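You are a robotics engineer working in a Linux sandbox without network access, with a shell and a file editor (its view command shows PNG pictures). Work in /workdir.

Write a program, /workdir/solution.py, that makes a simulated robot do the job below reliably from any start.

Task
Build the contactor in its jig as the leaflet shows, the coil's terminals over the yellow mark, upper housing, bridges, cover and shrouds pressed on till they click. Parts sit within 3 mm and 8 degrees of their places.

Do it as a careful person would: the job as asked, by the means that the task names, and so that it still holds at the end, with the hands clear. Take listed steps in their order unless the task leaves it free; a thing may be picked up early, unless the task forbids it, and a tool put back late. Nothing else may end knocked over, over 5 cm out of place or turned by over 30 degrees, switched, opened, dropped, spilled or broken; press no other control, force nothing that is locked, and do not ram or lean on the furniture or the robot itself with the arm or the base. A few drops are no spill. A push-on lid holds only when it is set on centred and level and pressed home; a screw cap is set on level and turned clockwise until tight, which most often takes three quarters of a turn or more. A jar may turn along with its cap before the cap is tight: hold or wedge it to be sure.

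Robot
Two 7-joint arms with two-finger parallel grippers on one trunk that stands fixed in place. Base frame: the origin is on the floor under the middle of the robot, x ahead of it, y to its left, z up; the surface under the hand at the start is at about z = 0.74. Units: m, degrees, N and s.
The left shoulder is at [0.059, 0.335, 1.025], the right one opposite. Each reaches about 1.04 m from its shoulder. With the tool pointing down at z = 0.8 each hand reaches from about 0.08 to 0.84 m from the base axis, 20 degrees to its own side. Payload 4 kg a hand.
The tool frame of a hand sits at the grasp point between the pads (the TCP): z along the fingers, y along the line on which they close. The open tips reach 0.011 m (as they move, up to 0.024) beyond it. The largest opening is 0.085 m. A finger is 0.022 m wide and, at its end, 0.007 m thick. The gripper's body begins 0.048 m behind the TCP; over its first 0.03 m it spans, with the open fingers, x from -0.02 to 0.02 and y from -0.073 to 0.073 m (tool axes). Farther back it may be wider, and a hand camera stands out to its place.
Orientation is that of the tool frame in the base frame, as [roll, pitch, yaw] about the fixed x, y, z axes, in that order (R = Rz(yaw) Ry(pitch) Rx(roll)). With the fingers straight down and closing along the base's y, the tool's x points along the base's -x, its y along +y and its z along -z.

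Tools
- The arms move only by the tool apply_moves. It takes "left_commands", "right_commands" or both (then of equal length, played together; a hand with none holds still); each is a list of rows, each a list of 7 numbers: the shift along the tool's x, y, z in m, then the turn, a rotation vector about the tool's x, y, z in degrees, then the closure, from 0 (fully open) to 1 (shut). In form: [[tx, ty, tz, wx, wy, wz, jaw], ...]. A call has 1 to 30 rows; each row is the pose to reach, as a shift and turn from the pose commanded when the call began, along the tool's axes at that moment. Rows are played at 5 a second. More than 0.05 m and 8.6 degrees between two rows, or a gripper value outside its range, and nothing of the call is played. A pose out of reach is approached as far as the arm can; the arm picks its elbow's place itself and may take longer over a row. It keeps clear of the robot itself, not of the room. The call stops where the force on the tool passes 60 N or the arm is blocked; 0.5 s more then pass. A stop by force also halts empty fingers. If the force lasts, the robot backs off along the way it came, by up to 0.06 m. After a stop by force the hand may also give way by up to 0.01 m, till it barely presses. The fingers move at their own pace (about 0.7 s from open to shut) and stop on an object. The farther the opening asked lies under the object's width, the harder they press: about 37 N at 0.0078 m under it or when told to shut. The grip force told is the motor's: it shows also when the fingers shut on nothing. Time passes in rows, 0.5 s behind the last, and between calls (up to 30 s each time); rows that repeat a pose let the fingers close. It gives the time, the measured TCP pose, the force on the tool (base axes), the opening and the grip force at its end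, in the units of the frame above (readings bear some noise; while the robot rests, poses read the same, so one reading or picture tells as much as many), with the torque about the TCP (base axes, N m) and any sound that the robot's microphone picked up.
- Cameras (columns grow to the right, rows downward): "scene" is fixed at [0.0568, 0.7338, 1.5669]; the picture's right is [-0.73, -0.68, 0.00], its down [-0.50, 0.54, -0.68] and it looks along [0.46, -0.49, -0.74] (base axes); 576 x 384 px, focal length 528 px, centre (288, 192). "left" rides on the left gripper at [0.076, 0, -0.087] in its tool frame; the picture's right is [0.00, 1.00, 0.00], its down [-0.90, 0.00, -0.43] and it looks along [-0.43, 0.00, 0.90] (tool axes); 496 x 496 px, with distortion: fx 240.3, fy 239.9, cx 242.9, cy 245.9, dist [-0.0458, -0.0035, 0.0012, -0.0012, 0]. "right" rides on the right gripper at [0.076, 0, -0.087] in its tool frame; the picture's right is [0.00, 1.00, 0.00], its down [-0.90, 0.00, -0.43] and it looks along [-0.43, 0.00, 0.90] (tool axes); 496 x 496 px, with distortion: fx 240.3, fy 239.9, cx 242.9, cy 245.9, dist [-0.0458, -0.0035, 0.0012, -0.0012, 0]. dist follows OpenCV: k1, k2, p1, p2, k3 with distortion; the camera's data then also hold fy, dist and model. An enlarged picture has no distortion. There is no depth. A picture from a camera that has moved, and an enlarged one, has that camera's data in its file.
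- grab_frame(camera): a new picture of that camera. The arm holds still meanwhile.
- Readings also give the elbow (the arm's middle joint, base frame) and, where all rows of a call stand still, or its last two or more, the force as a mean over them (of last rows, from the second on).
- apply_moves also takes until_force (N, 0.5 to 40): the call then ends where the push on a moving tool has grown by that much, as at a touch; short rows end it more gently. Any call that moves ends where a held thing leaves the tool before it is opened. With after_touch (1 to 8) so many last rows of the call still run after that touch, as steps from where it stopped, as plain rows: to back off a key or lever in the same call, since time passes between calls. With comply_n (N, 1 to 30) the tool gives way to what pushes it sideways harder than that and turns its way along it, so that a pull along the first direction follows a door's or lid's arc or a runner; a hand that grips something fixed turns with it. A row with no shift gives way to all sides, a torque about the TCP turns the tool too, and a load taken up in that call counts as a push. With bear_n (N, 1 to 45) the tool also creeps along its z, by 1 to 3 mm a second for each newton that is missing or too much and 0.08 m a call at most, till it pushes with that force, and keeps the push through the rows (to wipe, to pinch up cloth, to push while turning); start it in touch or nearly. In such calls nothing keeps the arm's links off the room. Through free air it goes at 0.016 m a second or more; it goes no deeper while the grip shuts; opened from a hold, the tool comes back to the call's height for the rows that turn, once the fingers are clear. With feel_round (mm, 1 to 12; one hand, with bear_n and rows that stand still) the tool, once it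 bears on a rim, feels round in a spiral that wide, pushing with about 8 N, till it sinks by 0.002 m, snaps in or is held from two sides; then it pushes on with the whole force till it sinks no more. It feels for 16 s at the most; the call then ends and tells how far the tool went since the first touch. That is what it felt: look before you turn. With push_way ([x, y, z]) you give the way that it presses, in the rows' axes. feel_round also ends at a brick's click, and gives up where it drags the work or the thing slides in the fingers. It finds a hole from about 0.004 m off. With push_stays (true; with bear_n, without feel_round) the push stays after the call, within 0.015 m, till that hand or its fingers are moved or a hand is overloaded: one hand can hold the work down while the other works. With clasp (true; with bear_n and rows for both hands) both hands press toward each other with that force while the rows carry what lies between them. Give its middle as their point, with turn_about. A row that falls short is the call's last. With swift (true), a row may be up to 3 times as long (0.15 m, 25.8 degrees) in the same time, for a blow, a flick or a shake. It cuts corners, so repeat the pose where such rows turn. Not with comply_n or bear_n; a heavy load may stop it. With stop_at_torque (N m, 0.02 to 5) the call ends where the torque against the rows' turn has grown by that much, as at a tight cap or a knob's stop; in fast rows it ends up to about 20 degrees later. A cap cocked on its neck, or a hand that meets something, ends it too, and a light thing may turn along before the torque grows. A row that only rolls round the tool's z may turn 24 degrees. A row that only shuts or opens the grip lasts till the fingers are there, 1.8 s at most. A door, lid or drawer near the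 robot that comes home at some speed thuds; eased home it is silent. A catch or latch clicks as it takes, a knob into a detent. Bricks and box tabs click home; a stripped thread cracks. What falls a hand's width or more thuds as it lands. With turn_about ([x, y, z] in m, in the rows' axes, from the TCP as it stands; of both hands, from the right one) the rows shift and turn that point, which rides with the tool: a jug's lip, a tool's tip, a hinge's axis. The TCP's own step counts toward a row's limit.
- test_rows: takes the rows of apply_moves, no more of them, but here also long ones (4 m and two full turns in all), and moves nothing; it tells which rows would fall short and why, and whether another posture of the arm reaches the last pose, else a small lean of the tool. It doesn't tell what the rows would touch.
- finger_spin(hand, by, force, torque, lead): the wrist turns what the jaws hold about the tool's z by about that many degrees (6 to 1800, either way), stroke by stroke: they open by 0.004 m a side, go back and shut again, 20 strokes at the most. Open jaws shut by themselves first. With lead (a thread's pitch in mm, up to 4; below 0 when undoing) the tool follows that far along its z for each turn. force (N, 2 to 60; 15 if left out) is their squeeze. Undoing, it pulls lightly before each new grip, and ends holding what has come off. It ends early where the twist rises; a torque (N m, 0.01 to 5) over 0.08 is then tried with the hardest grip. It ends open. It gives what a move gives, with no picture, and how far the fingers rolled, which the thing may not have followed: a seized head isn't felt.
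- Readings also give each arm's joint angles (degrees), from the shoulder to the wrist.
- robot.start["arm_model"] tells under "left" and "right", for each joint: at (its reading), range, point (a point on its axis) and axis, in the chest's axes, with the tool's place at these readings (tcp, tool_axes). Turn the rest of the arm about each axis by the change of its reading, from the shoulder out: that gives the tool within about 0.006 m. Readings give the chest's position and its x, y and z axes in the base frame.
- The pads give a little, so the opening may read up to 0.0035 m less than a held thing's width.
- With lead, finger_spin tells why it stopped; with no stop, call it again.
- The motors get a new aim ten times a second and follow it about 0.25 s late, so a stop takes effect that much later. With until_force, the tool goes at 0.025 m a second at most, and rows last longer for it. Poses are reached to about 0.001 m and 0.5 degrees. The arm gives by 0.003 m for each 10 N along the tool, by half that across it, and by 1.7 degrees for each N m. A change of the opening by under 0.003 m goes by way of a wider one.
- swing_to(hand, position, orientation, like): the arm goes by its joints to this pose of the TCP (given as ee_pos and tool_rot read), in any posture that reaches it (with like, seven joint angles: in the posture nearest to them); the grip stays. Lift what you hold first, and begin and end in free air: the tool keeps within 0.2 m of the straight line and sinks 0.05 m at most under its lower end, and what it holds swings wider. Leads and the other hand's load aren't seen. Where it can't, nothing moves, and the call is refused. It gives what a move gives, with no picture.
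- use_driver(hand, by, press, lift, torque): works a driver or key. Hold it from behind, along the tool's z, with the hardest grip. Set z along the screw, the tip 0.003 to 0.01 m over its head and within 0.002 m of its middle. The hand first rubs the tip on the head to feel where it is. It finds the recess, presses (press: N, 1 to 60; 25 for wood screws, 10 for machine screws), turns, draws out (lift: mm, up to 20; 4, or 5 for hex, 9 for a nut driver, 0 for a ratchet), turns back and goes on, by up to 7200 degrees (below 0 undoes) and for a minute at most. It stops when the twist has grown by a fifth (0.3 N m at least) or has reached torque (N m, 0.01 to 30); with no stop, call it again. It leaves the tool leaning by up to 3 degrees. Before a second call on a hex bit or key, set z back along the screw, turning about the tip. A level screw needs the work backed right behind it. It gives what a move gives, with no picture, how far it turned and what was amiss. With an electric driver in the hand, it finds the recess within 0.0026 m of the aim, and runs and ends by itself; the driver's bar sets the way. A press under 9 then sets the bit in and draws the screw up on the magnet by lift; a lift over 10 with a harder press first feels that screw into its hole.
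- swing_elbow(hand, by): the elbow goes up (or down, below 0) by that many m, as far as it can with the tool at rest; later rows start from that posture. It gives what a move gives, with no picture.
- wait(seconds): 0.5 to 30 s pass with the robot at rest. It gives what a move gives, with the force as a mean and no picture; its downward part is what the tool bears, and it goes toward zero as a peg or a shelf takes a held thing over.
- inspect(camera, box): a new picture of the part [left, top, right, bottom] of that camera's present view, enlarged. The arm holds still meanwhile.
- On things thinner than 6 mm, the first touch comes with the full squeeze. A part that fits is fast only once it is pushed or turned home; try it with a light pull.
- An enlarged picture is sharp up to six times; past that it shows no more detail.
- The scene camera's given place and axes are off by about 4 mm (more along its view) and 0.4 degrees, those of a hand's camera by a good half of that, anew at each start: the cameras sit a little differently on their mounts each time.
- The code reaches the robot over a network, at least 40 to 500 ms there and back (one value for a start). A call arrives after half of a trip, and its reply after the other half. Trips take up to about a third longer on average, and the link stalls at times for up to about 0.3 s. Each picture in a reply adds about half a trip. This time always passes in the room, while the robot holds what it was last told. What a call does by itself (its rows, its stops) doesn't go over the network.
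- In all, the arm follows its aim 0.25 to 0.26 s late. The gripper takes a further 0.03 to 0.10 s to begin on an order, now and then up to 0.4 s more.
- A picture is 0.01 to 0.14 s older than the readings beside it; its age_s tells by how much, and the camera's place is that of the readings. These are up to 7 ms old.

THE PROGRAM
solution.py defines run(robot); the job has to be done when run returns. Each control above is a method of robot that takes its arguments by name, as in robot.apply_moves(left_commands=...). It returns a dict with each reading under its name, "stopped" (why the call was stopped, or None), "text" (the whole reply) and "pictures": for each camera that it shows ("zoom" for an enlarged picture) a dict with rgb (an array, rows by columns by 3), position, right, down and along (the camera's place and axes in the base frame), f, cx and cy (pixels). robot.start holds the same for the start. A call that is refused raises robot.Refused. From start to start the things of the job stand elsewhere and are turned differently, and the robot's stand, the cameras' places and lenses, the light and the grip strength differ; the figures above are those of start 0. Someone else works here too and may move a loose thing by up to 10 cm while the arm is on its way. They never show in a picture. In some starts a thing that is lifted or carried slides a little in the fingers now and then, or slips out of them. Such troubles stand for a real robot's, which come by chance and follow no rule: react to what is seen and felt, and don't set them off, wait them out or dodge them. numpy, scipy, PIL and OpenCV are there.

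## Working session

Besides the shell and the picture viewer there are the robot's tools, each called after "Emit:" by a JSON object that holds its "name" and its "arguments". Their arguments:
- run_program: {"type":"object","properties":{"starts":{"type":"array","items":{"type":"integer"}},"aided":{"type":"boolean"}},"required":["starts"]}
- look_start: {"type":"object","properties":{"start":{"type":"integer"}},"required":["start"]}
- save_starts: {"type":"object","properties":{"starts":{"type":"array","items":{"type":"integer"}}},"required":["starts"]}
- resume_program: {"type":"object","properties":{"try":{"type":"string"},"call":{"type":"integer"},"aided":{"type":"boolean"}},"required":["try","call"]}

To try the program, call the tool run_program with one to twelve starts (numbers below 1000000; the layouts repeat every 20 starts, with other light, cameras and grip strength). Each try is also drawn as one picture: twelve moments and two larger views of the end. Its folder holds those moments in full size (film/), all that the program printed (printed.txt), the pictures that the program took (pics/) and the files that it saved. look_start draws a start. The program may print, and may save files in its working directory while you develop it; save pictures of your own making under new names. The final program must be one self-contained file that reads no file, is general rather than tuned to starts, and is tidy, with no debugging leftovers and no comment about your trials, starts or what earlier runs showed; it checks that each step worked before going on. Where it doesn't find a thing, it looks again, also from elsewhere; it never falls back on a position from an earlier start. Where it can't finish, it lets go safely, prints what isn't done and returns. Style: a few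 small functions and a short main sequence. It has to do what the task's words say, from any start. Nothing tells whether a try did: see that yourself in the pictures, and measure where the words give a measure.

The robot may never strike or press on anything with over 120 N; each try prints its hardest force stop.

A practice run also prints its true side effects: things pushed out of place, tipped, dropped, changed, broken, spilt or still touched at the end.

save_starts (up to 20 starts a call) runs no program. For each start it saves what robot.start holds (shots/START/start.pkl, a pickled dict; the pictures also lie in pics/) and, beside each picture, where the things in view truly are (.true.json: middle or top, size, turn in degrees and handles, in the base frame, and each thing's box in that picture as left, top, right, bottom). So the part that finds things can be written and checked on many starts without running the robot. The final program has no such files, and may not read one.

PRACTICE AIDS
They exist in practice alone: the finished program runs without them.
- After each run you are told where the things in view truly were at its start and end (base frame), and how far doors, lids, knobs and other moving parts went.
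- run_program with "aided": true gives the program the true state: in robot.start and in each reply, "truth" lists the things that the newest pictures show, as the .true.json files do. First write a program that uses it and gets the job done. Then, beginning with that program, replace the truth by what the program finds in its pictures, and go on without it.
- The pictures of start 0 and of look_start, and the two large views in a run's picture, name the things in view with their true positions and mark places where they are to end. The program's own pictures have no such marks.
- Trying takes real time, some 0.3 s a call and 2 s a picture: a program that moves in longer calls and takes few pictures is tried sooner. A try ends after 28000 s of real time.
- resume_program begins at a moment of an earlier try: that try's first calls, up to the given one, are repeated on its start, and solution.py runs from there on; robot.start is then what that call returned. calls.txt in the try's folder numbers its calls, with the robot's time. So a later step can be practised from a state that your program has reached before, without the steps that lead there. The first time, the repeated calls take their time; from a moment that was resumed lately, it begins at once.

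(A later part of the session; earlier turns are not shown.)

```bash
cd /workdir; ls runs/033_start217/pics | sort -n | sed -n 130,150p; grep -n "FELL SHORT" runs/*/notes.txt | cut -c1-700
```

```text
208_zoom.png
211_zoom.json
211_zoom.png
234_zoom.json
234_zoom.png
236_zoom.json
236_zoom.png
240_zoom.json
240_zoom.png
242_zoom.json
242_zoom.png
244_zoom.json
244_zoom.png
252_zoom.json
252_zoom.png
259_zoom.json
259_zoom.png
262_zoom.json
262_zoom.png
264_zoom.json
264_zoom.png
runs/017_start3/notes.txt:15:#34 FELL SHORT [-12.5 -23.2   6.7   0.1  -0.1 -22.3] [26.4 50.6  3.7 63.8 -3.1 65.5 44.9] (604.32 61.42 63.99) [590.  -75.1 845. ] clock: 188.9 left_ee_pos: [0.3295, 0.5408, 1.0465] left_tool_rot: [179.7, 0.2, 29.9] left_ft_force: [-0.6, -0.2, -0.4] left_wrist_torque: [-0.02, 0.07, 0.04] left_gripper_width: 0.0854 left_gripper_force: 0.1 left_joint angles: [10.6, 7.0, 55.7, 101.9, -6.2, 74.6, 16.7] left_elbow: [0.1171, 0.327, 1.442] right_ee_pos: [0.6162, -0.0723, 0.8518] right_tool_rot: [179.9, -0.1, 67.8] right_ft_force: [0
runs/017_start9/notes.txt:12:#34 FELL SHORT [120.1 121.7 -45.    5.6  -3.4  58.1] [ 20.4  34.9   0.2 107.3   1.3  41.5  10.3] (572.49 62.18 -47.06) [490.1  22.1 849.2] clock: 186.6 left_ee_pos: [0.4494, 0.1903, 0.8129] left_tool_rot: [-179.7, 3.8, -31.6] left_ft_force: [-1.7, -1.0, -0.3] left_wrist_torque: [0.1, -0.06, -0.01] left_gripper_width: 0.0002 left_gripper_force: 30.7 left_joint angles: [20.4, 34.9, 0.2, 107.3, 1.3, 41.5, 10.3] left_elbow: [0.2854, 0.2494, 1.3704] right_ee_pos: [0.3299, -0.5406, 1.0509] right_tool_rot: [-179.9, -0.1, -30.2] right_ft_for
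runs/017_start9/notes.txt:60:#69 FELL SHORT [ 35.5  83.5 -20.2  -4.2 -16.  -66.5] [ 29.9  25.4   0.4 112.6  -8.1  34.  -47.3] (492.97 45.94 92.88) [490.1  35.8 899.9] clock: 400.4 left_ee_pos: [0.426, 0.0938, 0.8657] left_tool_rot: [170.8, -1.4, 24.2] left_ft_force: [-0.7, 0.4, -0.4] left_wrist_torque: [0.01, -0.03, -0.02] left_gripper_width: 0.0 left_gripper_force: 24.8 left_joint angles: [29.9, 25.4, 0.4, 112.6, -8.1, 34.0, -47.3] left_elbow: [0.2158, 0.2464, 1.4026] right_ee_pos: [0.3299, -0.5404, 1.051] right_tool_rot: [-179.9, -0.1, -30.2] right_ft_force: 
runs/022_start15/notes.txt:69:#79 FELL SHORT [ 72.5 134.1 -73.6   0.1   0.   57.1] [18.9 40.3 -8.8 96.1  8.1 44.4  1.6] (586.79 63.13 -50.07) [490.2 -25.2 886.2] clock: 403.7 left_ee_pos: [0.5023, 0.1268, 0.8127] left_tool_rot: [-180.0, 0.1, -33.0] left_ft_force: [-0.2, -0.9, 1.8] left_wrist_torque: [0.0, 0.01, 0.0] left_gripper_width: 0.0001 left_gripper_force: 20.1 left_joint angles: [18.9, 40.3, -8.8, 96.1, 8.1, 44.4, 1.6] left_elbow: [0.3189, 0.2459, 1.344] right_ee_pos: [0.3313, -0.5386, 1.0483] right_tool_rot: [-179.9, -0.1, -30.0] right_ft_force: [0
runs/022_start16/notes.txt:15:#40 FELL SHORT [118.7  75.4 -49.4   0.    0.3  80.4] [ 29.   42.8  -3.7  94.    3.5  43.5 -24.7] (653.03 69.35 -55.97) [590.  -24.9 845.1] clock: 173.2 left_ee_pos: [0.4854, 0.0693, 0.7961] left_tool_rot: [180.0, 0.2, -9.6] left_ft_force: [0.1, -0.1, 1.1] left_wrist_torque: [-0.01, -0.01, 0.02] left_gripper_width: 0.0 left_gripper_force: 28.0 left_joint angles: [29.0, 42.8, -3.7, 94.0, 3.5, 43.5, -24.7] left_elbow: [0.3131, 0.1954, 1.3341] right_ee_pos: [0.3296, -0.542, 1.0509] right_tool_rot: [179.8, 0.2, -30.0] right_ft_force: [-0.
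runs/022_start16/notes.txt:183:#148 FELL SHORT [-122.6 -103.   -77.6   -0.1   -0.   -16.5] [ 23.5  61.9  23.9  50.6 -22.4  71.1 -20.6] (654.95 73.48 -29.34) [610.8 -24.6 884.9] clock: 782.6 left_ee_pos: [0.3273, 0.5364, 1.0469] left_tool_rot: [179.9, 0.2, 30.2] left_ft_force: [-0.2, 0.1, 0.1] left_wrist_torque: [-0.02, 0.03, -0.03] left_gripper_width: 0.0188 left_gripper_force: 0.0 left_joint angles: [-4.3, 5.0, 37.0, 102.1, -3.2, 74.2, 12.0] left_elbow: [0.1022, 0.3377, 1.444] right_ee_pos: [0.699, -0.1581, 0.8069] right_tool_rot: [-179.9, 0.1, -16.5] right_ft_force: [-
runs/022_start3/notes.txt:125:#113 FELL SHORT [ 35.5  25.6   6.7   0.5   0.1 -34.7] [  56.7  110.2  143.7  118.  -119.3  117.1  175.5] (409.93 19.84 64.99) [ 580.1 -110.2  875.4] clock: 662.0 left_ee_pos: [0.3294, 0.5406, 1.0495] left_tool_rot: [-179.7, 0.3, 30.1] left_ft_force: [-0.3, 0.1, -0.2] left_wrist_torque: [0.01, 0.02, -0.01] left_gripper_width: 0.0617 left_gripper_force: 0.0 left_joint angles: [-15.2, 5.3, 25.2, 100.8, -2.0, 74.7, 10.8] left_elbow: [0.0986, 0.3455, 1.4444] right_ee_pos: [0.588, -0.1515, 0.8894] right_tool_rot: [155.7, 30.2, 139.2] right_ft_force:
runs/022_start3/notes.txt:146:#124 FELL SHORT [  50.2 -342.5  108.9   44.2   35.8  161.4] [-16.6  41.4  13.  101.2 -44.8  53.9  58.7] (451.66 25.22 74.79) [579.4 -40.4 875.5] clock: 749.8 left_ee_pos: [0.3294, 0.5409, 1.0494] left_tool_rot: [-179.7, 0.3, 30.1] left_ft_force: [0.9, 1.0, -0.4] left_wrist_torque: [-0.01, 0.0, 0.01] left_gripper_width: 0.0617 left_gripper_force: 0.0 left_joint angles: [-15.2, 5.3, 25.2, 100.8, -1.9, 74.6, 10.8] left_elbow: [0.0986, 0.3455, 1.4444] right_ee_pos: [0.5238, -0.3944, 0.8183] right_tool_rot: [-154.1, -6.7, -1.9] right_ft_force: 
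runs/023_start0/notes.txt:134:#125 FELL SHORT [   9.4 -132.5  -85.7   -0.     0.2  -78.1] [  2.8  46.9 -42.1 102.   41.5  47.8  12.8] (593.98 63.61 21.77) [590.7 125.3 883.9] clock: 642.6 left_ee_pos: [0.4592, 0.1071, 0.798] left_tool_rot: [-179.9, 0.1, -78.0] left_ft_force: [0.0, 0.2, 0.0] left_wrist_torque: [0.04, 0.01, -0.02] left_gripper_width: 0.0002 left_gripper_force: 29.8 left_joint angles: [2.8, 46.9, -42.1, 102.0, 41.5, 47.8, 12.8] left_elbow: [0.3611, 0.321, 1.313] right_ee_pos: [0.3306, -0.5421, 1.0493] right_tool_rot: [179.9, -0.1, -30.0] right_ft_force: [
runs/023_start0/notes.txt:151:#133 FELL SHORT [156.2  45.3  77.    0.1   0.2 -55. ] [ -21.    84.2 -120.4  105.5 -104.9 -117.3  175.3] (533.34 50.95 108.81) [504.6 -65.9 835.5] clock: 699.5 left_ee_pos: [0.3276, 0.5393, 1.0507] left_tool_rot: [179.7, -0.1, 30.0] left_ft_force: [0.5, 0.0, 0.0] left_wrist_torque: [0.03, -0.02, 0.0] left_gripper_width: 0.0167 left_gripper_force: 0.1 left_joint angles: [-26.1, 4.7, 13.6, 100.9, -1.5, 74.5, 10.1] left_elbow: [0.089, 0.3527, 1.4428] right_ee_pos: [0.4456, -0.2174, 0.9126] right_tool_rot: [179.8, 0.1, 85.0] right_ft_force: [0.4
runs/023_start0/notes.txt:154:#133 FELL SHORT [152.3  47.4  76.9   0.1   0.2 -54.5] [ -20.5   84.1 -120.2  105.4 -104.9 -117.2  175.4] (533.34 50.95 108.81) [504.6 -65.9 835.5] clock: 702.1 left_ee_pos: [0.3276, 0.5393, 1.0507] left_tool_rot: [179.7, -0.1, 30.0] left_ft_force: [0.0, 0.7, 0.1] left_wrist_torque: [0.01, -0.01, -0.03] left_gripper_width: 0.0167 left_gripper_force: 0.0 left_joint angles: [-26.1, 4.7, 13.6, 100.9, -1.5, 74.5, 10.1] left_elbow: [0.089, 0.3527, 1.4428] right_ee_pos: [0.4451, -0.2138, 0.9125] right_tool_rot: [179.8, 0.1, 85.5] right_ft_force: [0
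runs/023_start0/notes.txt:157:#133 FELL SHORT [149.2  51.   76.4   0.4   0.7 -53.5] [ -20.    83.9 -120.   105.8 -104.8 -117.1  175.6] (533.34 50.95 108.81) [504.6 -65.9 835.5] clock: 704.7 left_ee_pos: [0.3277, 0.5392, 1.0507] left_tool_rot: [179.7, -0.1, 30.0] left_ft_force: [-0.3, 0.4, -1.0] left_wrist_torque: [0.0, 0.03, 0.0] left_gripper_width: 0.0167 left_gripper_force: 0.0 left_joint angles: [-26.1, 4.7, 13.6, 100.9, -1.5, 74.5, 10.1] left_elbow: [0.089, 0.3527, 1.4428] right_ee_pos: [0.4438, -0.2111, 0.9124] right_tool_rot: [179.4, 0.4, 86.5] right_ft_force: [-0.
runs/023_start0/notes.txt:160:#133 FELL SHORT [145.7  52.3  77.    0.6   0.4 -53.2] [ -19.4   84.4 -120.6  106.  -104.4 -117.6  175.4] (533.34 50.95 108.81) [504.6 -65.9 835.5] clock: 707.3 left_ee_pos: [0.3277, 0.5393, 1.0507] left_tool_rot: [179.7, -0.1, 30.0] left_ft_force: [0.9, -0.3, -0.9] left_wrist_torque: [-0.01, -0.04, -0.02] left_gripper_width: 0.0167 left_gripper_force: 0.1 left_joint angles: [-26.1, 4.7, 13.6, 100.9, -1.5, 74.5, 10.1] left_elbow: [0.089, 0.3527, 1.4428] right_ee_pos: [0.4433, -0.2083, 0.9121] right_tool_rot: [179.3, 0.1, 86.8] right_ft_force:
runs/023_start0/notes.txt:163:#133 FELL SHORT [142.3  55.1  76.7   0.7   0.6 -52.7] [ -19.    84.3 -120.5  106.1 -104.5 -117.4  175.4] (533.34 50.95 108.81) [504.6 -65.9 835.5] clock: 709.9 left_ee_pos: [0.3276, 0.5393, 1.0507] left_tool_rot: [179.7, -0.1, 30.0] left_ft_force: [0.5, 0.2, -0.9] left_wrist_torque: [-0.01, 0.0, -0.01] left_gripper_width: 0.0167 left_gripper_force: 0.0 left_joint angles: [-26.1, 4.7, 13.6, 100.9, -1.5, 74.5, 10.1] left_elbow: [0.089, 0.3527, 1.4428] right_ee_pos: [0.4418, -0.2051, 0.9119] right_tool_rot: [179.2, 0.2, 87.3] right_ft_force: [-
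runs/023_start0/notes.txt:166:#133 FELL SHORT [139.4  55.6  75.8   0.9   1.  -52.2] [ -18.5   84.1 -120.1  106.2 -104.2 -117.3  175.4] (533.34 50.95 108.81) [504.6 -65.9 835.5] clock: 712.5 left_ee_pos: [0.3276, 0.5393, 1.0507] left_tool_rot: [179.7, -0.1, 30.0] left_ft_force: [0.0, -0.4, -0.2] left_wrist_torque: [0.02, 0.01, 0.04] left_gripper_width: 0.0167 left_gripper_force: 0.0 left_joint angles: [-26.1, 4.7, 13.6, 100.9, -1.5, 74.5, 10.1] left_elbow: [0.089, 0.3527, 1.4428] right_ee_pos: [0.4421, -0.2023, 0.9113] right_tool_rot: [178.8, 0.5, 87.8] right_ft_force: [0
runs/023_start0/notes.txt:169:#133 FELL SHORT [135.4  58.1  76.8   1.4   0.8 -51.7] [ -18.4   84.1 -120.2  106.7 -104.1 -116.9  175.3] (533.34 50.95 108.81) [504.6 -65.9 835.5] clock: 715.1 left_ee_pos: [0.3276, 0.5393, 1.0507] left_tool_rot: [179.7, -0.1, 30.0] left_ft_force: [-0.3, 0.2, 0.2] left_wrist_torque: [0.02, -0.01, 0.01] left_gripper_width: 0.0167 left_gripper_force: 0.1 left_joint angles: [-26.1, 4.7, 13.6, 100.9, -1.5, 74.5, 10.1] left_elbow: [0.089, 0.3527, 1.4428] right_ee_pos: [0.4405, -0.1993, 0.911] right_tool_rot: [178.5, 0.1, 88.3] right_ft_force: [-0
runs/023_start0/notes.txt:172:#133 FELL SHORT [132.8  60.   76.7   1.3   0.9 -51.2] [ -18.1   84.  -120.1  106.7 -104.2 -116.8  175.6] (533.34 50.95 108.81) [504.6 -65.9 835.5] clock: 717.7 left_ee_pos: [0.3276, 0.5393, 1.0507] left_tool_rot: [179.7, -0.1, 30.0] left_ft_force: [0.5, 0.2, 0.3] left_wrist_torque: [-0.02, 0.0, 0.0] left_gripper_width: 0.0167 left_gripper_force: 0.2 left_joint angles: [-26.1, 4.7, 13.6, 100.9, -1.5, 74.5, 10.1] left_elbow: [0.089, 0.3527, 1.4428] right_ee_pos: [0.4398, -0.1971, 0.9111] right_tool_rot: [178.5, 0.2, 88.8] right_ft_force: [0.1,
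runs/023_start0/notes.txt:175:#133 FELL SHORT [129.6  61.9  76.5   1.3   0.9 -50.7] [ -17.3   84.4 -120.5  106.6 -103.9 -117.5  175.5] (533.34 50.95 108.81) [504.6 -65.9 835.5] clock: 720.4 left_ee_pos: [0.3276, 0.5393, 1.0507] left_tool_rot: [179.7, -0.1, 30.0] left_ft_force: [-1.2, -0.2, 0.6] left_wrist_torque: [0.01, -0.03, 0.0] left_gripper_width: 0.0167 left_gripper_force: 0.1 left_joint angles: [-26.1, 4.7, 13.6, 100.9, -1.5, 74.5, 10.1] left_elbow: [0.089, 0.3527, 1.4428] right_ee_pos: [0.4391, -0.1944, 0.9108] right_tool_rot: [178.5, 0.2, 89.3] right_ft_force: [0
runs/023_start0/notes.txt:178:#133 FELL SHORT [126.5  62.7  76.4   1.6   1.3 -50.2] [ -16.8   84.1 -120.2  106.7 -103.7 -117.4  175.5] (533.34 50.95 108.81) [504.6 -65.9 835.5] clock: 723.0 left_ee_pos: [0.3276, 0.5392, 1.0507] left_tool_rot: [179.7, -0.1, 30.0] left_ft_force: [-0.8, -0.6, 1.0] left_wrist_torque: [0.04, 0.01, 0.0] left_gripper_width: 0.0167 left_gripper_force: 0.1 left_joint angles: [-26.1, 4.7, 13.6, 100.9, -1.5, 74.5, 10.1] left_elbow: [0.089, 0.3527, 1.4428] right_ee_pos: [0.4389, -0.1915, 0.9109] right_tool_rot: [178.1, 0.5, 89.8] right_ft_force: [0.
runs/023_start0/notes.txt:181:#133 FELL SHORT [123.2  65.   76.    1.5   1.2 -49.7] [ -16.5   84.1 -120.   106.7 -103.7 -117.2  175.6] (533.34 50.95 108.81) [504.6 -65.9 835.5] clock: 725.6 left_ee_pos: [0.3276, 0.5393, 1.0507] left_tool_rot: [179.7, -0.1, 30.0] left_ft_force: [0.1, 1.7, -0.9] left_wrist_torque: [-0.01, -0.02, -0.03] left_gripper_width: 0.0167 left_gripper_force: 0.1 left_joint angles: [-26.1, 4.7, 13.6, 100.9, -1.5, 74.5, 10.1] left_elbow: [0.089, 0.3527, 1.4428] right_ee_pos: [0.4378, -0.1888, 0.9105] right_tool_rot: [178.2, 0.5, 90.3] right_ft_force: 
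runs/023_start0/notes.txt:184:#133 FELL SHORT [119.5  66.5  76.2   1.8   1.2 -49.3] [ -16.3   84.  -120.   107.1 -103.6 -116.9  175.6] (533.34 50.95 108.81) [504.6 -65.9 835.5] clock: 728.2 left_ee_pos: [0.3276, 0.5393, 1.0507] left_tool_rot: [179.7, -0.1, 30.0] left_ft_force: [0.3, -0.8, -0.1] left_wrist_torque: [-0.02, 0.03, -0.02] left_gripper_width: 0.0167 left_gripper_force: 0.1 left_joint angles: [-26.1, 4.7, 13.6, 100.9, -1.5, 74.5, 10.1] left_elbow: [0.089, 0.3527, 1.4428] right_ee_pos: [0.4368, -0.1858, 0.9098] right_tool_rot: [177.9, 0.3, 90.7] right_ft_force: 
runs/023_start0/notes.txt:187:#133 FELL SHORT [116.8  67.9  76.3   1.8   1.2 -48.8] [ -16.    84.  -119.9  107.  -103.6 -116.8  175.8] (533.34 50.95 108.81) [504.6 -65.9 835.5] clock: 730.8 left_ee_pos: [0.3276, 0.5393, 1.0507] left_tool_rot: [179.7, -0.1, 30.0] left_ft_force: [-0.3, -0.1, -0.4] left_wrist_torque: [0.01, 0.01, 0.02] left_gripper_width: 0.0167 left_gripper_force: 0.1 left_joint angles: [-26.1, 4.7, 13.6, 100.9, -1.5, 74.5, 10.1] left_elbow: [0.089, 0.3527, 1.4428] right_ee_pos: [0.4364, -0.1838, 0.9099] right_tool_rot: [177.9, 0.3, 91.2] right_ft_force: [
runs/023_start0/notes.txt:190:#133 FELL SHORT [114.   69.5  75.2   2.    1.7 -48.3] [ -15.1   84.3 -120.2  107.3 -103.1 -117.6  175.4] (533.34 50.95 108.81) [504.6 -65.9 835.5] clock: 733.5 left_ee_pos: [0.3276, 0.5393, 1.0507] left_tool_rot: [179.7, -0.1, 30.0] left_ft_force: [0.1, 0.3, 0.0] left_wrist_torque: [0.02, 0.02, -0.01] left_gripper_width: 0.0167 left_gripper_force: 0.0 left_joint angles: [-26.1, 4.7, 13.6, 100.9, -1.5, 74.5, 10.1] left_elbow: [0.089, 0.3527, 1.4428] right_ee_pos: [0.4354, -0.1811, 0.9091] right_tool_rot: [177.6, 0.7, 91.7] right_ft_force: [0.
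runs/023_start3/notes.txt:140:#143 FELL SHORT [-104.7    5.4  -26.8    2.   -11.2   58.5] [  34.2   39.1    4.    75.4 -176.1  -56.4 -174.6] (542.36 62.42 -47.18) [ 503.7 -107.2  928.6] clock: 829.4 left_ee_pos: [0.3281, 0.5395, 1.0504] left_tool_rot: [-179.7, 0.1, 30.3] left_ft_force: [0.0, 1.1, -0.3] left_wrist_torque: [-0.03, 0.0, -0.02] left_gripper_width: 0.0617 left_gripper_force: 0.1 left_joint angles: [-10.5, 4.9, 30.3, 101.1, -2.3, 74.7, 11.0] left_elbow: [0.0981, 0.3428, 1.443] right_ee_pos: [0.5857, -0.0375, 0.9169] right_tool_rot: [173.0, -8.4, 39.2] right_ft_force: [
runs/023_start3/notes.txt:142:#143 FELL SHORT [-349.6  387.6   65.2   -9.8  -11.8  157.5] [  34.2   39.     4.1   75.5 -176.1  -56.4 -174.9] (567.67 56.67 -95.90) [ 563.8 -560.4  848.4] clock: 831.6 left_ee_pos: [0.3281, 0.5395, 1.0504] left_tool_rot: [-179.7, 0.1, 30.3] left_ft_force: [0.5, -0.4, 0.9] left_wrist_torque: [-0.01, -0.03, 0.0] left_gripper_width: 0.0617 left_gripper_force: 0.0 left_joint angles: [-10.5, 4.9, 30.3, 101.1, -2.3, 74.7, 11.0] left_elbow: [0.0981, 0.3428, 1.443] right_ee_pos: [0.5862, -0.0393, 0.9168] right_tool_rot: [173.0, -8.4, 38.7] right_ft_force: [
runs/023_start3/notes.txt:144:#143 FELL SHORT [-349.6  387.6   65.2   -9.8  -11.8  157.5] [  34.2   39.     4.1   75.5 -176.1  -56.4 -174.9] (567.67 56.67 -95.90) [ 563.8 -560.4  848.4] clock: 833.8 left_ee_pos: [0.3281, 0.5395, 1.0504] left_tool_rot: [-179.7, 0.1, 30.3] left_ft_force: [0.0, -0.4, -0.5] left_wrist_torque: [0.03, -0.02, -0.01] left_gripper_width: 0.0617 left_gripper_force: 0.0 left_joint angles: [-10.5, 4.9, 30.3, 101.1, -2.3, 74.7, 11.0] left_elbow: [0.0981, 0.3428, 1.443] right_ee_pos: [0.5862, -0.0393, 0.9168] right_tool_rot: [173.0, -8.4, 38.7] right_ft_force:
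runs/023_start3/notes.txt:146:#143 FELL SHORT [-349.6  387.7   64.5   -9.8  -11.7  157.6] [  34.2   39.     4.1   75.5 -176.1  -56.4 -174.9] (567.67 56.67 -95.90) [ 563.8 -560.4  848.4] clock: 836.0 left_ee_pos: [0.3281, 0.5395, 1.0504] left_tool_rot: [-179.7, 0.1, 30.3] left_ft_force: [0.1, -0.2, -0.4] left_wrist_torque: [-0.01, 0.04, 0.01] left_gripper_width: 0.0617 left_gripper_force: 0.1 left_joint angles: [-10.5, 4.9, 30.3, 101.1, -2.3, 74.7, 11.0] left_elbow: [0.0981, 0.3428, 1.443] right_ee_pos: [0.5862, -0.0393, 0.9168] right_tool_rot: [173.1, -8.4, 38.7] right_ft_force: 
runs/023_start3/notes.txt:148:#143 FELL SHORT [-349.6  387.7   64.5   -9.8  -11.7  157.6] [  34.2   39.     4.1   75.5 -176.1  -56.4 -174.9] (567.67 56.67 -95.90) [ 563.8 -560.4  848.4] clock: 838.3 left_ee_pos: [0.3281, 0.5395, 1.0505] left_tool_rot: [-179.7, 0.1, 30.3] left_ft_force: [0.3, -0.3, -0.4] left_wrist_torque: [0.0, 0.0, 0.0] left_gripper_width: 0.0617 left_gripper_force: 0.0 left_joint angles: [-10.5, 4.9, 30.3, 101.1, -2.3, 74.7, 11.0] left_elbow: [0.0981, 0.3428, 1.443] right_ee_pos: [0.5862, -0.0393, 0.9168] right_tool_rot: [173.1, -8.4, 38.7] right_ft_force: [-1.
runs/023_start3/notes.txt:150:#143 FELL SHORT [-349.6  387.6   65.2   -9.8  -11.8  157.5] [  34.2   39.     4.1   75.5 -176.1  -56.4 -174.9] (567.67 56.67 -95.90) [ 563.8 -560.4  848.4] clock: 840.5 left_ee_pos: [0.3281, 0.5395, 1.0504] left_tool_rot: [-179.7, 0.1, 30.3] left_ft_force: [0.3, 0.6, 0.3] left_wrist_torque: [0.0, 0.03, -0.01] left_gripper_width: 0.0617 left_gripper_force: 0.1 left_joint angles: [-10.5, 4.9, 30.3, 101.1, -2.3, 74.7, 11.0] left_elbow: [0.0981, 0.3428, 1.443] right_ee_pos: [0.5862, -0.0393, 0.9168] right_tool_rot: [173.0, -8.4, 38.7] right_ft_force: [-0
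runs/023_start3/notes.txt:152:#143 FELL SHORT [-349.6  387.7   64.5   -9.8  -11.7  157.6] [  34.2   39.     4.1   75.5 -176.1  -56.4 -174.9] (567.67 56.67 -95.90) [ 563.8 -560.4  848.4] clock: 842.6 left_ee_pos: [0.3281, 0.5395, 1.0504] left_tool_rot: [-179.7, 0.1, 30.3] left_ft_force: [0.0, -0.4, -0.1] left_wrist_torque: [0.01, 0.02, 0.0] left_gripper_width: 0.0617 left_gripper_force: 0.0 left_joint angles: [-10.5, 4.9, 30.3, 101.1, -2.3, 74.7, 11.0] left_elbow: [0.0981, 0.3428, 1.443] right_ee_pos: [0.5862, -0.0393, 0.9168] right_tool_rot: [173.1, -8.4, 38.7] right_ft_force: [-
runs/023_start3/notes.txt:154:#143 FELL SHORT [-349.6  387.7   64.5   -9.8  -11.7  157.6] [  34.2   39.     4.1   75.5 -176.1  -56.4 -174.9] (567.67 56.67 -95.90) [ 563.8 -560.4  848.4] clock: 844.8 left_ee_pos: [0.3281, 0.5395, 1.0504] left_tool_rot: [-179.7, 0.1, 30.3] left_ft_force: [0.3, 0.7, 0.2] left_wrist_torque: [0.02, 0.03, -0.03] left_gripper_width: 0.0617 left_gripper_force: 0.1 left_joint angles: [-10.5, 4.9, 30.3, 101.1, -2.3, 74.7, 11.0] left_elbow: [0.0981, 0.3428, 1.443] right_ee_pos: [0.5862, -0.0393, 0.9168] right_tool_rot: [173.1, -8.4, 38.7] right_ft_force: [0
runs/023_start3/notes.txt:156:#143 FELL SHORT [-349.6  387.6   65.2   -9.8  -11.8  157.5] [  34.2   39.     4.1   75.5 -176.1  -56.4 -174.9] (567.67 56.67 -95.90) [ 563.8 -560.4  848.4] clock: 847.0 left_ee_pos: [0.3281, 0.5395, 1.0504] left_tool_rot: [-179.7, 0.1, 30.3] left_ft_force: [0.8, -0.2, -0.2] left_wrist_torque: [-0.02, 0.03, 0.01] left_gripper_width: 0.0617 left_gripper_force: 0.0 left_joint angles: [-10.5, 4.9, 30.3, 101.1, -2.3, 74.7, 11.0] left_elbow: [0.0981, 0.3428, 1.443] right_ee_pos: [0.5862, -0.0393, 0.9168] right_tool_rot: [173.0, -8.4, 38.7] right_ft_force: 
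runs/023_start3/notes.txt:158:#143 FELL SHORT [-349.6  387.6   65.2   -9.8  -11.8  157.5] [  34.2   39.     4.1   75.5 -176.1  -56.4 -174.9] (567.67 56.67 -95.90) [ 563.8 -560.4  848.4] clock: 849.1 left_ee_pos: [0.3281, 0.5395, 1.0504] left_tool_rot: [-179.7, 0.1, 30.3] left_ft_force: [-1.0, -0.2, 0.1] left_wrist_torque: [-0.01, -0.01, -0.03] left_gripper_width: 0.0617 left_gripper_force: 0.1 left_joint angles: [-10.5, 4.9, 30.3, 101.1, -2.3, 74.7, 11.0] left_elbow: [0.0981, 0.3428, 1.443] right_ee_pos: [0.5862, -0.0393, 0.9168] right_tool_rot: [173.0, -8.4, 38.7] right_ft_force
runs/023_start3/notes.txt:160:#143 FELL SHORT [-349.6  387.7   64.5   -9.8  -11.7  157.6] [  34.2   39.     4.1   75.5 -176.1  -56.4 -174.9] (567.67 56.67 -95.90) [ 563.8 -560.4  848.4] clock: 851.3 left_ee_pos: [0.3281, 0.5395, 1.0504] left_tool_rot: [-179.7, 0.1, 30.3] left_ft_force: [-0.1, 0.1, 0.2] left_wrist_torque: [-0.01, 0.02, -0.01] left_gripper_width: 0.0617 left_gripper_force: 0.1 left_joint angles: [-10.5, 4.9, 30.3, 101.1, -2.3, 74.7, 11.0] left_elbow: [0.0981, 0.3428, 1.443] right_ee_pos: [0.5862, -0.0393, 0.9168] right_tool_rot: [173.1, -8.4, 38.7] right_ft_force: 
runs/023_start3/notes.txt:162:#143 FELL SHORT [-349.6  387.7   64.5   -9.8  -11.7  157.6] [  34.2   39.     4.1   75.5 -176.1  -56.4 -174.9] (567.67 56.67 -95.90) [ 563.8 -560.4  848.4] clock: 853.5 left_ee_pos: [0.3281, 0.5395, 1.0504] left_tool_rot: [-179.7, 0.1, 30.3] left_ft_force: [0.4, -0.2, -0.6] left_wrist_torque: [-0.02, 0.02, 0.01] left_gripper_width: 0.0617 left_gripper_force: 0.0 left_joint angles: [-10.5, 4.9, 30.3, 101.1, -2.3, 74.7, 11.0] left_elbow: [0.0981, 0.3428, 1.443] right_ee_pos: [0.5862, -0.0393, 0.9168] right_tool_rot: [173.1, -8.4, 38.7] right_ft_force: 
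runs/023_start3/notes.txt:164:#143 FELL SHORT [-349.6  387.6   65.2   -9.8  -11.8  157.5] [  34.2   39.     4.1   75.5 -176.1  -56.4 -174.9] (567.67 56.67 -95.90) [ 563.8 -560.4  848.4] clock: 855.7 left_ee_pos: [0.3281, 0.5395, 1.0504] left_tool_rot: [-179.7, 0.1, 30.3] left_ft_force: [0.2, -0.6, -0.3] left_wrist_torque: [-0.01, 0.05, 0.03] left_gripper_width: 0.0617 left_gripper_force: 0.0 left_joint angles: [-10.5, 4.9, 30.3, 101.1, -2.3, 74.7, 11.0] left_elbow: [0.0981, 0.3428, 1.443] right_ee_pos: [0.5862, -0.0393, 0.9168] right_tool_rot: [173.0, -8.4, 38.7] right_ft_force: 
runs/023_start3/notes.txt:166:#143 FELL SHORT [-349.6  387.7   64.5   -9.8  -11.7  157.6] [  34.2   39.     4.1   75.5 -176.1  -56.4 -174.9] (567.67 56.67 -95.90) [ 563.8 -560.4  848.4] clock: 857.9 left_ee_pos: [0.3281, 0.5395, 1.0504] left_tool_rot: [-179.7, 0.1, 30.3] left_ft_force: [-0.1, -0.4, -0.4] left_wrist_torque: [-0.02, 0.0, 0.02] left_gripper_width: 0.0617 left_gripper_force: 0.1 left_joint angles: [-10.5, 4.9, 30.3, 101.1, -2.3, 74.7, 11.0] left_elbow: [0.0981, 0.3428, 1.443] right_ee_pos: [0.5862, -0.0393, 0.9168] right_tool_rot: [173.1, -8.4, 38.7] right_ft_force: 
runs/023_start3/notes.txt:169:#143 FELL SHORT [-463.3  251.3 -155.2    0.5  -10.9   66.3] [  31.7   35.6    3.1   77.8 -176.3  -57.7 -174.7] (476.25 74.36 7.21) [ 330. -540. 1050.] clock: 860.4 left_ee_pos: [0.3282, 0.5395, 1.0504] left_tool_rot: [-179.7, 0.1, 30.3] left_ft_force: [-0.1, 0.0, 0.2] left_wrist_torque: [0.02, 0.01, -0.02] left_gripper_width: 0.0617 left_gripper_force: 0.0 left_joint angles: [-10.5, 4.9, 30.3, 101.1, -2.3, 74.7, 11.0] left_elbow: [0.0981, 0.3428, 1.443] right_ee_pos: [0.5774, -0.0624, 0.9378] right_tool_rot: [173.9, -8.3, 36.9] right_ft_force: [
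runs/023_start9/notes.txt:108:#101 FELL SHORT [ 76.7  72.  -62.6  -1.7  -0.4 -13.7] [40.9 36.8  3.8 99.7  2.8 49.  37.1] (599.19 68.50 48.87) [507.3  -9.3 879.4] clock: 615.5 left_ee_pos: [0.3291, 0.539, 1.0517] left_tool_rot: [-179.7, 0.0, 30.1] left_ft_force: [-0.4, -0.2, 0.3] left_wrist_torque: [0.02, -0.03, -0.02] left_gripper_width: 0.0603 left_gripper_force: 0.0 left_joint angles: [-25.7, 4.9, 13.2, 100.5, -0.8, 74.7, 8.9] left_elbow: [0.0897, 0.3538, 1.4426] right_ee_pos: [0.4181, -0.0743, 0.8265] right_tool_rot: [-180.0, 6.9, 76.8] right_ft_force: 
runs/025_start0/notes.txt:11:#0 FELL SHORT [ 19.9  57.3  -0.4  21.4   4.5 114. ] [  77.    78.2  109.4  104.   -86.6   79.3 -175.5] (587.20 56.56 2.61 -4.57) [585.7 -37.4 914.9] clock: 90.9 left_ee_pos: [0.3294, 0.5398, 1.0494] left_tool_rot: [179.9, -0.1, 29.9] left_ft_force: [-0.7, -0.5, 0.3] left_wrist_torque: [-0.03, -0.01, -0.01] left_gripper_width: 0.0852 left_gripper_force: 0.0 left_joint angles: [-30.1, 5.0, 9.0, 100.7, -0.9, 74.2, 9.4] left_elbow: [0.0942, 0.3526, 1.4457] right_ee_pos: [0.5788, -0.0976, 0.9128] right_tool_rot: [167.9, 26.9, 150.8] right_ft_force:
runs/025_start0/notes.txt:39:#0 FELL SHORT [  19.6  -56.1   -1.2  -21.4    4.3 -114. ] [  76.8   78.7  109.9  103.9  -87.1   80.  -175.6] (587.20 56.56 -2.61 4.57) [585.7  37.4 914.9] clock: 277.3 left_ee_pos: [0.5795, 0.0964, 0.9121] left_tool_rot: [-167.8, 26.8, -150.8] left_ft_force: [-0.3, 0.4, -0.3] left_wrist_torque: [0.0, -0.02, 0.04] left_gripper_width: 0.0852 left_gripper_force: 0.1 left_joint angles: [76.8, 78.7, 109.9, 103.9, -87.1, 80.0, -175.6] left_elbow: [0.1691, -0.0684, 1.1008] left hand out of reach, approached as far as the arm can: row 1 (row 1: joint 7 at i
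runs/027_start0/notes.txt:87:#92 FELL SHORT [ 1.1  0.4  0.1 -0.2 -0.7 -1.1] [ 37.6  72.1  27.3  43.1 -50.9 101.  -34.9] (690.97 95.16 44.88 74.07) [475.6 -72.8 796.4] clock: 449.3 left_ee_pos: [0.4747, -0.0726, 0.7971] left_tool_rot: [179.3, 39.0, 18.6] left_ft_force: [0.4, -0.8, -0.4] left_wrist_torque: [0.03, -0.01, 0.02] left_gripper_width: 0.0 left_gripper_force: 30.3 left_joint angles: [37.6, 72.1, 27.3, 43.1, -50.9, 101.0, -34.9] left_elbow: [0.3817, 0.089, 1.1512] right_ee_pos: [0.3326, -0.5397, 1.0481] right_tool_rot: [180.0, 0.1, -29.9] right_ft_force:
runs/027_start3/notes.txt:87:#87 FELL SHORT [  14.4 -116.5   11.3    0.     0.2  -52.5] [18.3 47.4 -0.1 63.4 -0.2 69.1 19.5] (613.66 65.77 60.46 60.08) [572.6 -36.9 877.6] clock: 469.2 left_ee_pos: [0.3289, 0.5382, 1.0501] left_tool_rot: [179.9, -0.2, 29.9] left_ft_force: [0.5, -0.2, -0.2] left_wrist_torque: [0.03, 0.01, -0.01] left_gripper_width: 0.0617 left_gripper_force: 0.1 left_joint angles: [-4.3, 4.9, 37.2, 101.6, -3.2, 74.4, 12.4] left_elbow: [0.0998, 0.3402, 1.4457] right_ee_pos: [0.6326, -0.1378, 0.8885] right_tool_rot: [-179.8, -0.1, 37.8] right_ft_force:
runs/028_start11/notes.txt:138:#104 FELL SHORT [-533.1  278.  -163.3   -0.8    0.9 -117.3] [ 24.1  56.6 -12.2  47.7  11.1  77.4  53.9] (476.25 74.36 -7.21 -7.21) [ 330.  540. 1050.] clock: 700.1 left_ee_pos: [0.6318, 0.0235, 0.876] left_tool_rot: [179.7, 1.0, -87.3] left_ft_force: [-0.7, 0.7, -1.5] left_wrist_torque: [0.05, 0.02, -0.03] left_gripper_width: 0.0483 left_gripper_force: 0.1 left_joint angles: [24.1, 56.6, -12.2, 47.7, 11.1, 77.4, 53.9] left_elbow: [0.3829, 0.1909, 1.2586] right_ee_pos: [0.3287, -0.5424, 1.0478] right_tool_rot: [-179.8, 0.3, -29.9] right_ft_force:
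runs/028_start2/notes.txt:117:#93 FELL SHORT [-33.1  -0.5  -2.3  -0.3  -0.2   0.6] [26.9 41.8 -7.4 75.9  5.6 62.3 54.5] (572.01 61.37 -61.62 -61.62) [539.6  75.3 888.1] clock: 543.9 left_ee_pos: [0.5394, 0.0422, 0.8859] left_tool_rot: [-179.7, -0.2, -89.5] left_ft_force: [2.0, 2.2, -0.2] left_wrist_torque: [-0.23, 0.15, 0.0] left_gripper_width: 0.0484 left_gripper_force: 0.0 left_joint angles: [26.9, 41.8, -7.4, 75.9, 5.6, 62.3, 54.5] left_elbow: [0.3105, 0.2092, 1.3397] right_ee_pos: [0.33, -0.5383, 1.0493] right_tool_rot: [179.9, 0.1, -30.0] right_ft_force: [-0
runs/032_start16/notes.txt:23:#45 FELL SHORT [ 46.  -27.1   8.5   0.   -0.1  -3.6] [ 18.9  50.7 -25.3  69.   21.1  64.7  48.7] (652.62 69.21 -56.01 -55.83) [589.9 -24.5 844.4] clock: 204.9 left_ee_pos: [0.5658, 0.0231, 0.8527] left_tool_rot: [180.0, -0.3, -93.6] left_ft_force: [-0.9, -2.5, 0.5] left_wrist_torque: [0.18, -0.13, -0.02] left_gripper_width: 0.0003 left_gripper_force: 27.0 left_joint angles: [18.9, 50.7, -25.3, 69.0, 21.1, 64.7, 48.7] left_elbow: [0.3681, 0.2338, 1.2951] right_ee_pos: [0.332, -0.5437, 1.0511] right_tool_rot: [179.9, 0.1, -29.9] right_ft_forc
runs/032_start5/notes.txt:146:#58 FELL SHORT [ 69.7 104.9 -26.   -0.2  -0.   82.7] [ 18.4  45.6 -14.9  86.3  14.2  50.  -31.1] (651.24 68.33 -55.41 -55.58) [588.8 -24.8 834.9] clock: 518.9 left_ee_pos: [0.5326, 0.088, 0.8093] left_tool_rot: [-179.7, -0.1, -7.1] left_ft_force: [0.9, -0.9, 0.6] left_wrist_torque: [0.08, -0.02, -0.01] left_gripper_width: 0.0 left_gripper_force: 36.1 left_joint angles: [18.4, 45.6, -14.9, 86.3, 14.2, 50.0, -31.1] left_elbow: [0.3489, 0.2401, 1.3222] right_ee_pos: [0.3297, -0.54, 1.0503] right_tool_rot: [-179.8, -0.5, -30.1] right_ft_force: 
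runs/033_start216/notes.txt:75:#61 FELL SHORT [ 0.5  0.6 -1.7 -0.1  0.1  0.1] [ 37.4  54.4   8.7  56.   -7.4  70.1 -29.6] (654.77 70.38 34.13 34.01) [589.9 -25.5 853.6] clock: 304.2 left_ee_pos: [0.5894, -0.0249, 0.8519] left_tool_rot: [-179.9, -0.1, -0.1] left_ft_force: [1.0, 0.4, 0.6] left_wrist_torque: [0.01, -0.02, 0.01] left_gripper_width: 0.0 left_gripper_force: 24.1 left_joint angles: [37.4, 54.4, 8.7, 56.0, -7.4, 70.1, -29.6] left_elbow: [0.3363, 0.1264, 1.2698] right_ee_pos: [0.3292, -0.54, 1.0499] right_tool_rot: [-179.9, 0.0, -30.3] right_ft_force: [-0
runs/033_start216/notes.txt:372:#193 FELL SHORT [ 52.7 -44.6 -35.3  11.9   4.7 -31. ] [18.5 40.5  1.5 89.  -7.5 39.  45.2] (582.43 57.27 79.12 62.43) [589.9 -71.5 883.8] clock: 1164.7 left_ee_pos: [0.3298, 0.5408, 1.0502] left_tool_rot: [-179.9, 0.1, 30.0] left_ft_force: [-0.1, 0.2, -0.5] left_wrist_torque: [-0.04, -0.01, 0.0] left_gripper_width: 0.0608 left_gripper_force: 0.1 left_joint angles: [-7.4, 5.3, 34.1, 101.0, -3.0, 74.7, 12.1] left_elbow: [0.1012, 0.3409, 1.4436] right_ee_pos: [0.6058, -0.1352, 0.8426] right_tool_rot: [175.2, -11.4, 57.8] right_ft_force
runs/033_start217/notes.txt:85:#69 FELL SHORT [-7.6  7.7 20.7 -0.7 -1.   0.6] [ 32.4  61.1   5.   36.8  -3.3  81.9 -29.9] (696.79 80.00 31.51 31.56) [639.6 -24.9 854.7] clock: 430.7 left_ee_pos: [0.6469, -0.0174, 0.8756] left_tool_rot: [-179.3, -0.9, 0.3] left_ft_force: [-0.7, 3.6, 1.2] left_wrist_torque: [0.24, 0.02, -0.03] left_gripper_width: 0.0125 left_gripper_force: 26.7 left_joint angles: [32.4, 61.1, 5.0, 36.8, -3.3, 81.9, -29.9] left_elbow: [0.3751, 0.1365, 1.2282] right_ee_pos: [0.3296, -0.5396, 1.047] right_tool_rot: [-179.6, -0.1, -30.1] right_ft_force
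```

```bash
cd /workdir; grep -H -B4 -A3 "! .*blocked" runs/02[6-9]*/notes.txt runs/03*/notes.txt | grep -v "   step\|FELL" | cut -c1-170 | head -60
```

```text
runs/033_start217/notes.txt-#67 close <armature 0.56 (693.4 343.0 775.1) yaw 0.3 tilt 0.9> <armature 0.48 (693.4 342.9 774.0) yaw 179.6 tilt 0.0>
runs/033_start217/notes.txt-#67 plan True (left 4.51 51.20 [[ 0.   0.  14.4]] 0.00 0.00)
runs/033_start217/notes.txt-#68 last look 0.63 0.91
runs/033_start217/notes.txt-#68 picked 52.00 51.20 [-1.  -0.9 -0.2] [-0.5  0.4 -0.2  0.4 -0.1  0. ]
runs/033_start217/notes.txt:#69 ! 430.70 None stopped in row 3 (left hand): the arm was blocked; the commanded pose is now the measured 
runs/033_start217/notes.txt-Trying again: the left hand was stopped (stopped in row 3 (left hand): the arm was blocked; the commanded pose is now the measured one)
runs/033_start217/notes.txt-#69 lost <armature 0.00 (647.5 -17.3 866.2) yaw -89.7 tilt 1.2> 12.50
```

```bash
cd /workdir; grep -v '   step' runs/033_start216/notes.txt | cut -c1-200 | awk '/== 3/,/== 5/' ; echo; grep -v '   step' runs/033_start207/notes.txt | cut -c1-200 | awk '/== 4/,/== 5/' | head -20
```

```text
#57 == 3 armature 281.50
#57 host bobbin 0.49 [ 0.4  0.1 -0.   0.   0.   0.1]
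#59 flat 740.00 0.52 0.53
#59 close <armature 0.64 (614.5 379.1 765.3) yaw -55.5 tilt 1.6> <armature 0.52 (614.2 378.2 766.0) yaw 124.3 tilt 0.0>
#59 plan True (left 4.11 51.20 [[ 0.   0.  14.4]] 0.00 0.00)
#60 last look 0.68 0.17
#60 picked 51.90 51.20 [ 0.2 -0.8  1.2] [-0.3 -0.2  0.2 -0.   0.2  0.1]
#61 ! 304.20 None stopped in row 25 (left hand): the held thing left the tool; the commanded pose is now the
#61 FELL SHORT [ 0.5  0.6 -1.7 -0.1  0.1  0.1] [ 37.4  54.4   8.7  56.   -7.4  70.1 -29.6] (654.77 70.38 34.13 34.01) [589.9 -25.5 853.6] clock: 304.2 left_ee_pos: [0.5894, -0.0249, 0.8519] left_tool_
Trying again: the left hand was stopped (stopped in row 25 (left hand): the held thing left the tool; the commanded pose is now the measured one)
#61 lost <armature 0.00 (589.6 -24.9 843.6) yaw 89.9 tilt 0.1> 0.00
#62 search armature [592.6  25.  766.3] 1 42
#72 swung [ 0.4  0.3  0.4 -0.2  0.   0.2] 35.70
#82 search armature [592.6  25.  766.3] 18 504
#84 flat 740.00 0.53 0.54
#84 close <armature 0.62 (749.0 -34.8 757.8) yaw 131.7 tilt 133.7> <armature 0.53 (749.4 -35.0 758.9) yaw -48.2 tilt 133.0>
#84 plan False (right 320.58 13.00 [[-1.5  0.  18.9]] 165.00 133.04)
#85 last look 0.62 0.54
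#85 picked 14.10 13.00 [-0.6  0.6 -0.7] [ 0.4 -0.3 -0.1 -0.1 -0.4  0.1]
#86 set down [-1.  -0.1  1.1 -0.1  0.1 -0.1] [-0.6 -0.4 -0.4]
#86 swung [ 0.6 -0.9 -0.8 -0.1 -0.1  0.3] 102.50
#88 flat 748.00 0.51 0.54
#88 close <armature 1.00 (469.0 180.2 765.4) yaw -19.8 tilt 132.9> <armature 0.51 (468.5 180.1 766.9) yaw -19.4 tilt 133.0>
#88 plan False (left 165.86 13.00 [[ 0.6  0.  13.5]] 90.00 90.00)
#89 last look 0.71 0.36
#89 picked 14.00 13.00 [0.5 0.1 0.7] [ 0.  -0.2  0.1  0.4 -0.2  0.2]
#90 set down [ 0.8  0.  -0.3  0.4 -0.2  0.3] [ 0.3 -0.5 -0.4]
#92 flat 748.00 0.55 0.59
#92 close <armature 1.00 (469.2 180.5 774.3) yaw -171.1 tilt 90.2> <armature 0.55 (469.0 180.3 773.6) yaw 72.1 tilt 90.0>
#92 plan True (left 27.16 43.60 [[ 4.   0.  33.2]] 37.50 0.00)
#93 last look 0.61 0.14
#93 picked 45.80 43.60 [-0.3  0.4 -0.6] [-0.  -0.1  0.2  0.2  0.4  0.2]
#95 in hand 45.80 0.00 0.38 0.38
#95 down (0 0) [ 0.2  0.2  0.6 -0.  -0.   0.2] [-1.   0.6  5.8]
#97 placed 0.54 [ 0.1 -0.2 -0.2 -0.  -0.6  0.1]
#97 == 4 housing 509.60
#99 flat 748.00 -0.04 -0.02
#99 close <housing 0.63 (680.4 176.4 767.7) yaw 45.7 tilt 1.3> <housing -0.04 (689.1 167.0 768.6) yaw 119.7 tilt 0.0>
#100 search housing [680.4 176.4 767.7] 1 49
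#102 flat 748.00 0.44 0.61
#102 close <housing 0.63 (688.4 115.9 770.2) yaw 56.0 tilt 10.9> <housing 0.61 (685.7 114.7 764.7) yaw -124.5 tilt 8.7>
#102 plan True (left 10.17 56.00 [[ 0.   0.  12.2]] 0.00 0.00)
#103 last look 0.69 0.42
#103 picked 56.20 56.00 [ 0.2 -0.7  0.4] [-0.1 -0.1 -1.   0.  -0.2 -0.4]
#105 in hand 56.20 0.00 0.39 0.39
#105 ! 567.30 snap 
#105 down (0 0) [-0.6  0.4 -1.1  0.3  0.4 -0. ] [0.1 2.7 2.5]
#107 placed 0.61 [ 0.4 -0.1 -0.7  0.   0.  -0.2]
#107 == 5 contact 573.40

#64 == 4 housing 404.10
#66 flat 748.00 -0.19 -0.18
#66 close <housing 0.57 (699.2 253.6 769.0) yaw 68.5 tilt 1.0> <housing -0.19 (684.9 241.1 768.6) yaw 0.2 tilt 0.0>
#67 search housing [699.2 253.6 769. ] 1 49
#69 flat 748.00 0.52 0.60
#69 close <housing 0.63 (624.9 203.8 768.4) yaw -120.9 tilt 172.6> <housing 0.52 (623.2 199.2 768.6) yaw 60.1 tilt 0.0>
#69 plan True (left 1.31 56.00 [[ 0.   0.  12.2]] 0.00 0.00)
#70 last look 0.67 0.94
#70 picked 55.90 56.00 [-0.1 -0.7  1.2] [ 0.1 -0.2 -0.1  0.   0.4 -0.1]
#72 in hand 55.90 0.00 0.67 0.67
#72 ! 474.20 snap 
#72 down (0 0) [-0.6 -0.1 -0.  -0.2  0.3  0.1] [ 0.2 -1.   2.6]
#74 placed 0.59 [ 0.5  0.2 -0.9 -0.   0.3  0.1]
#74 == 5 contact 481.80
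```

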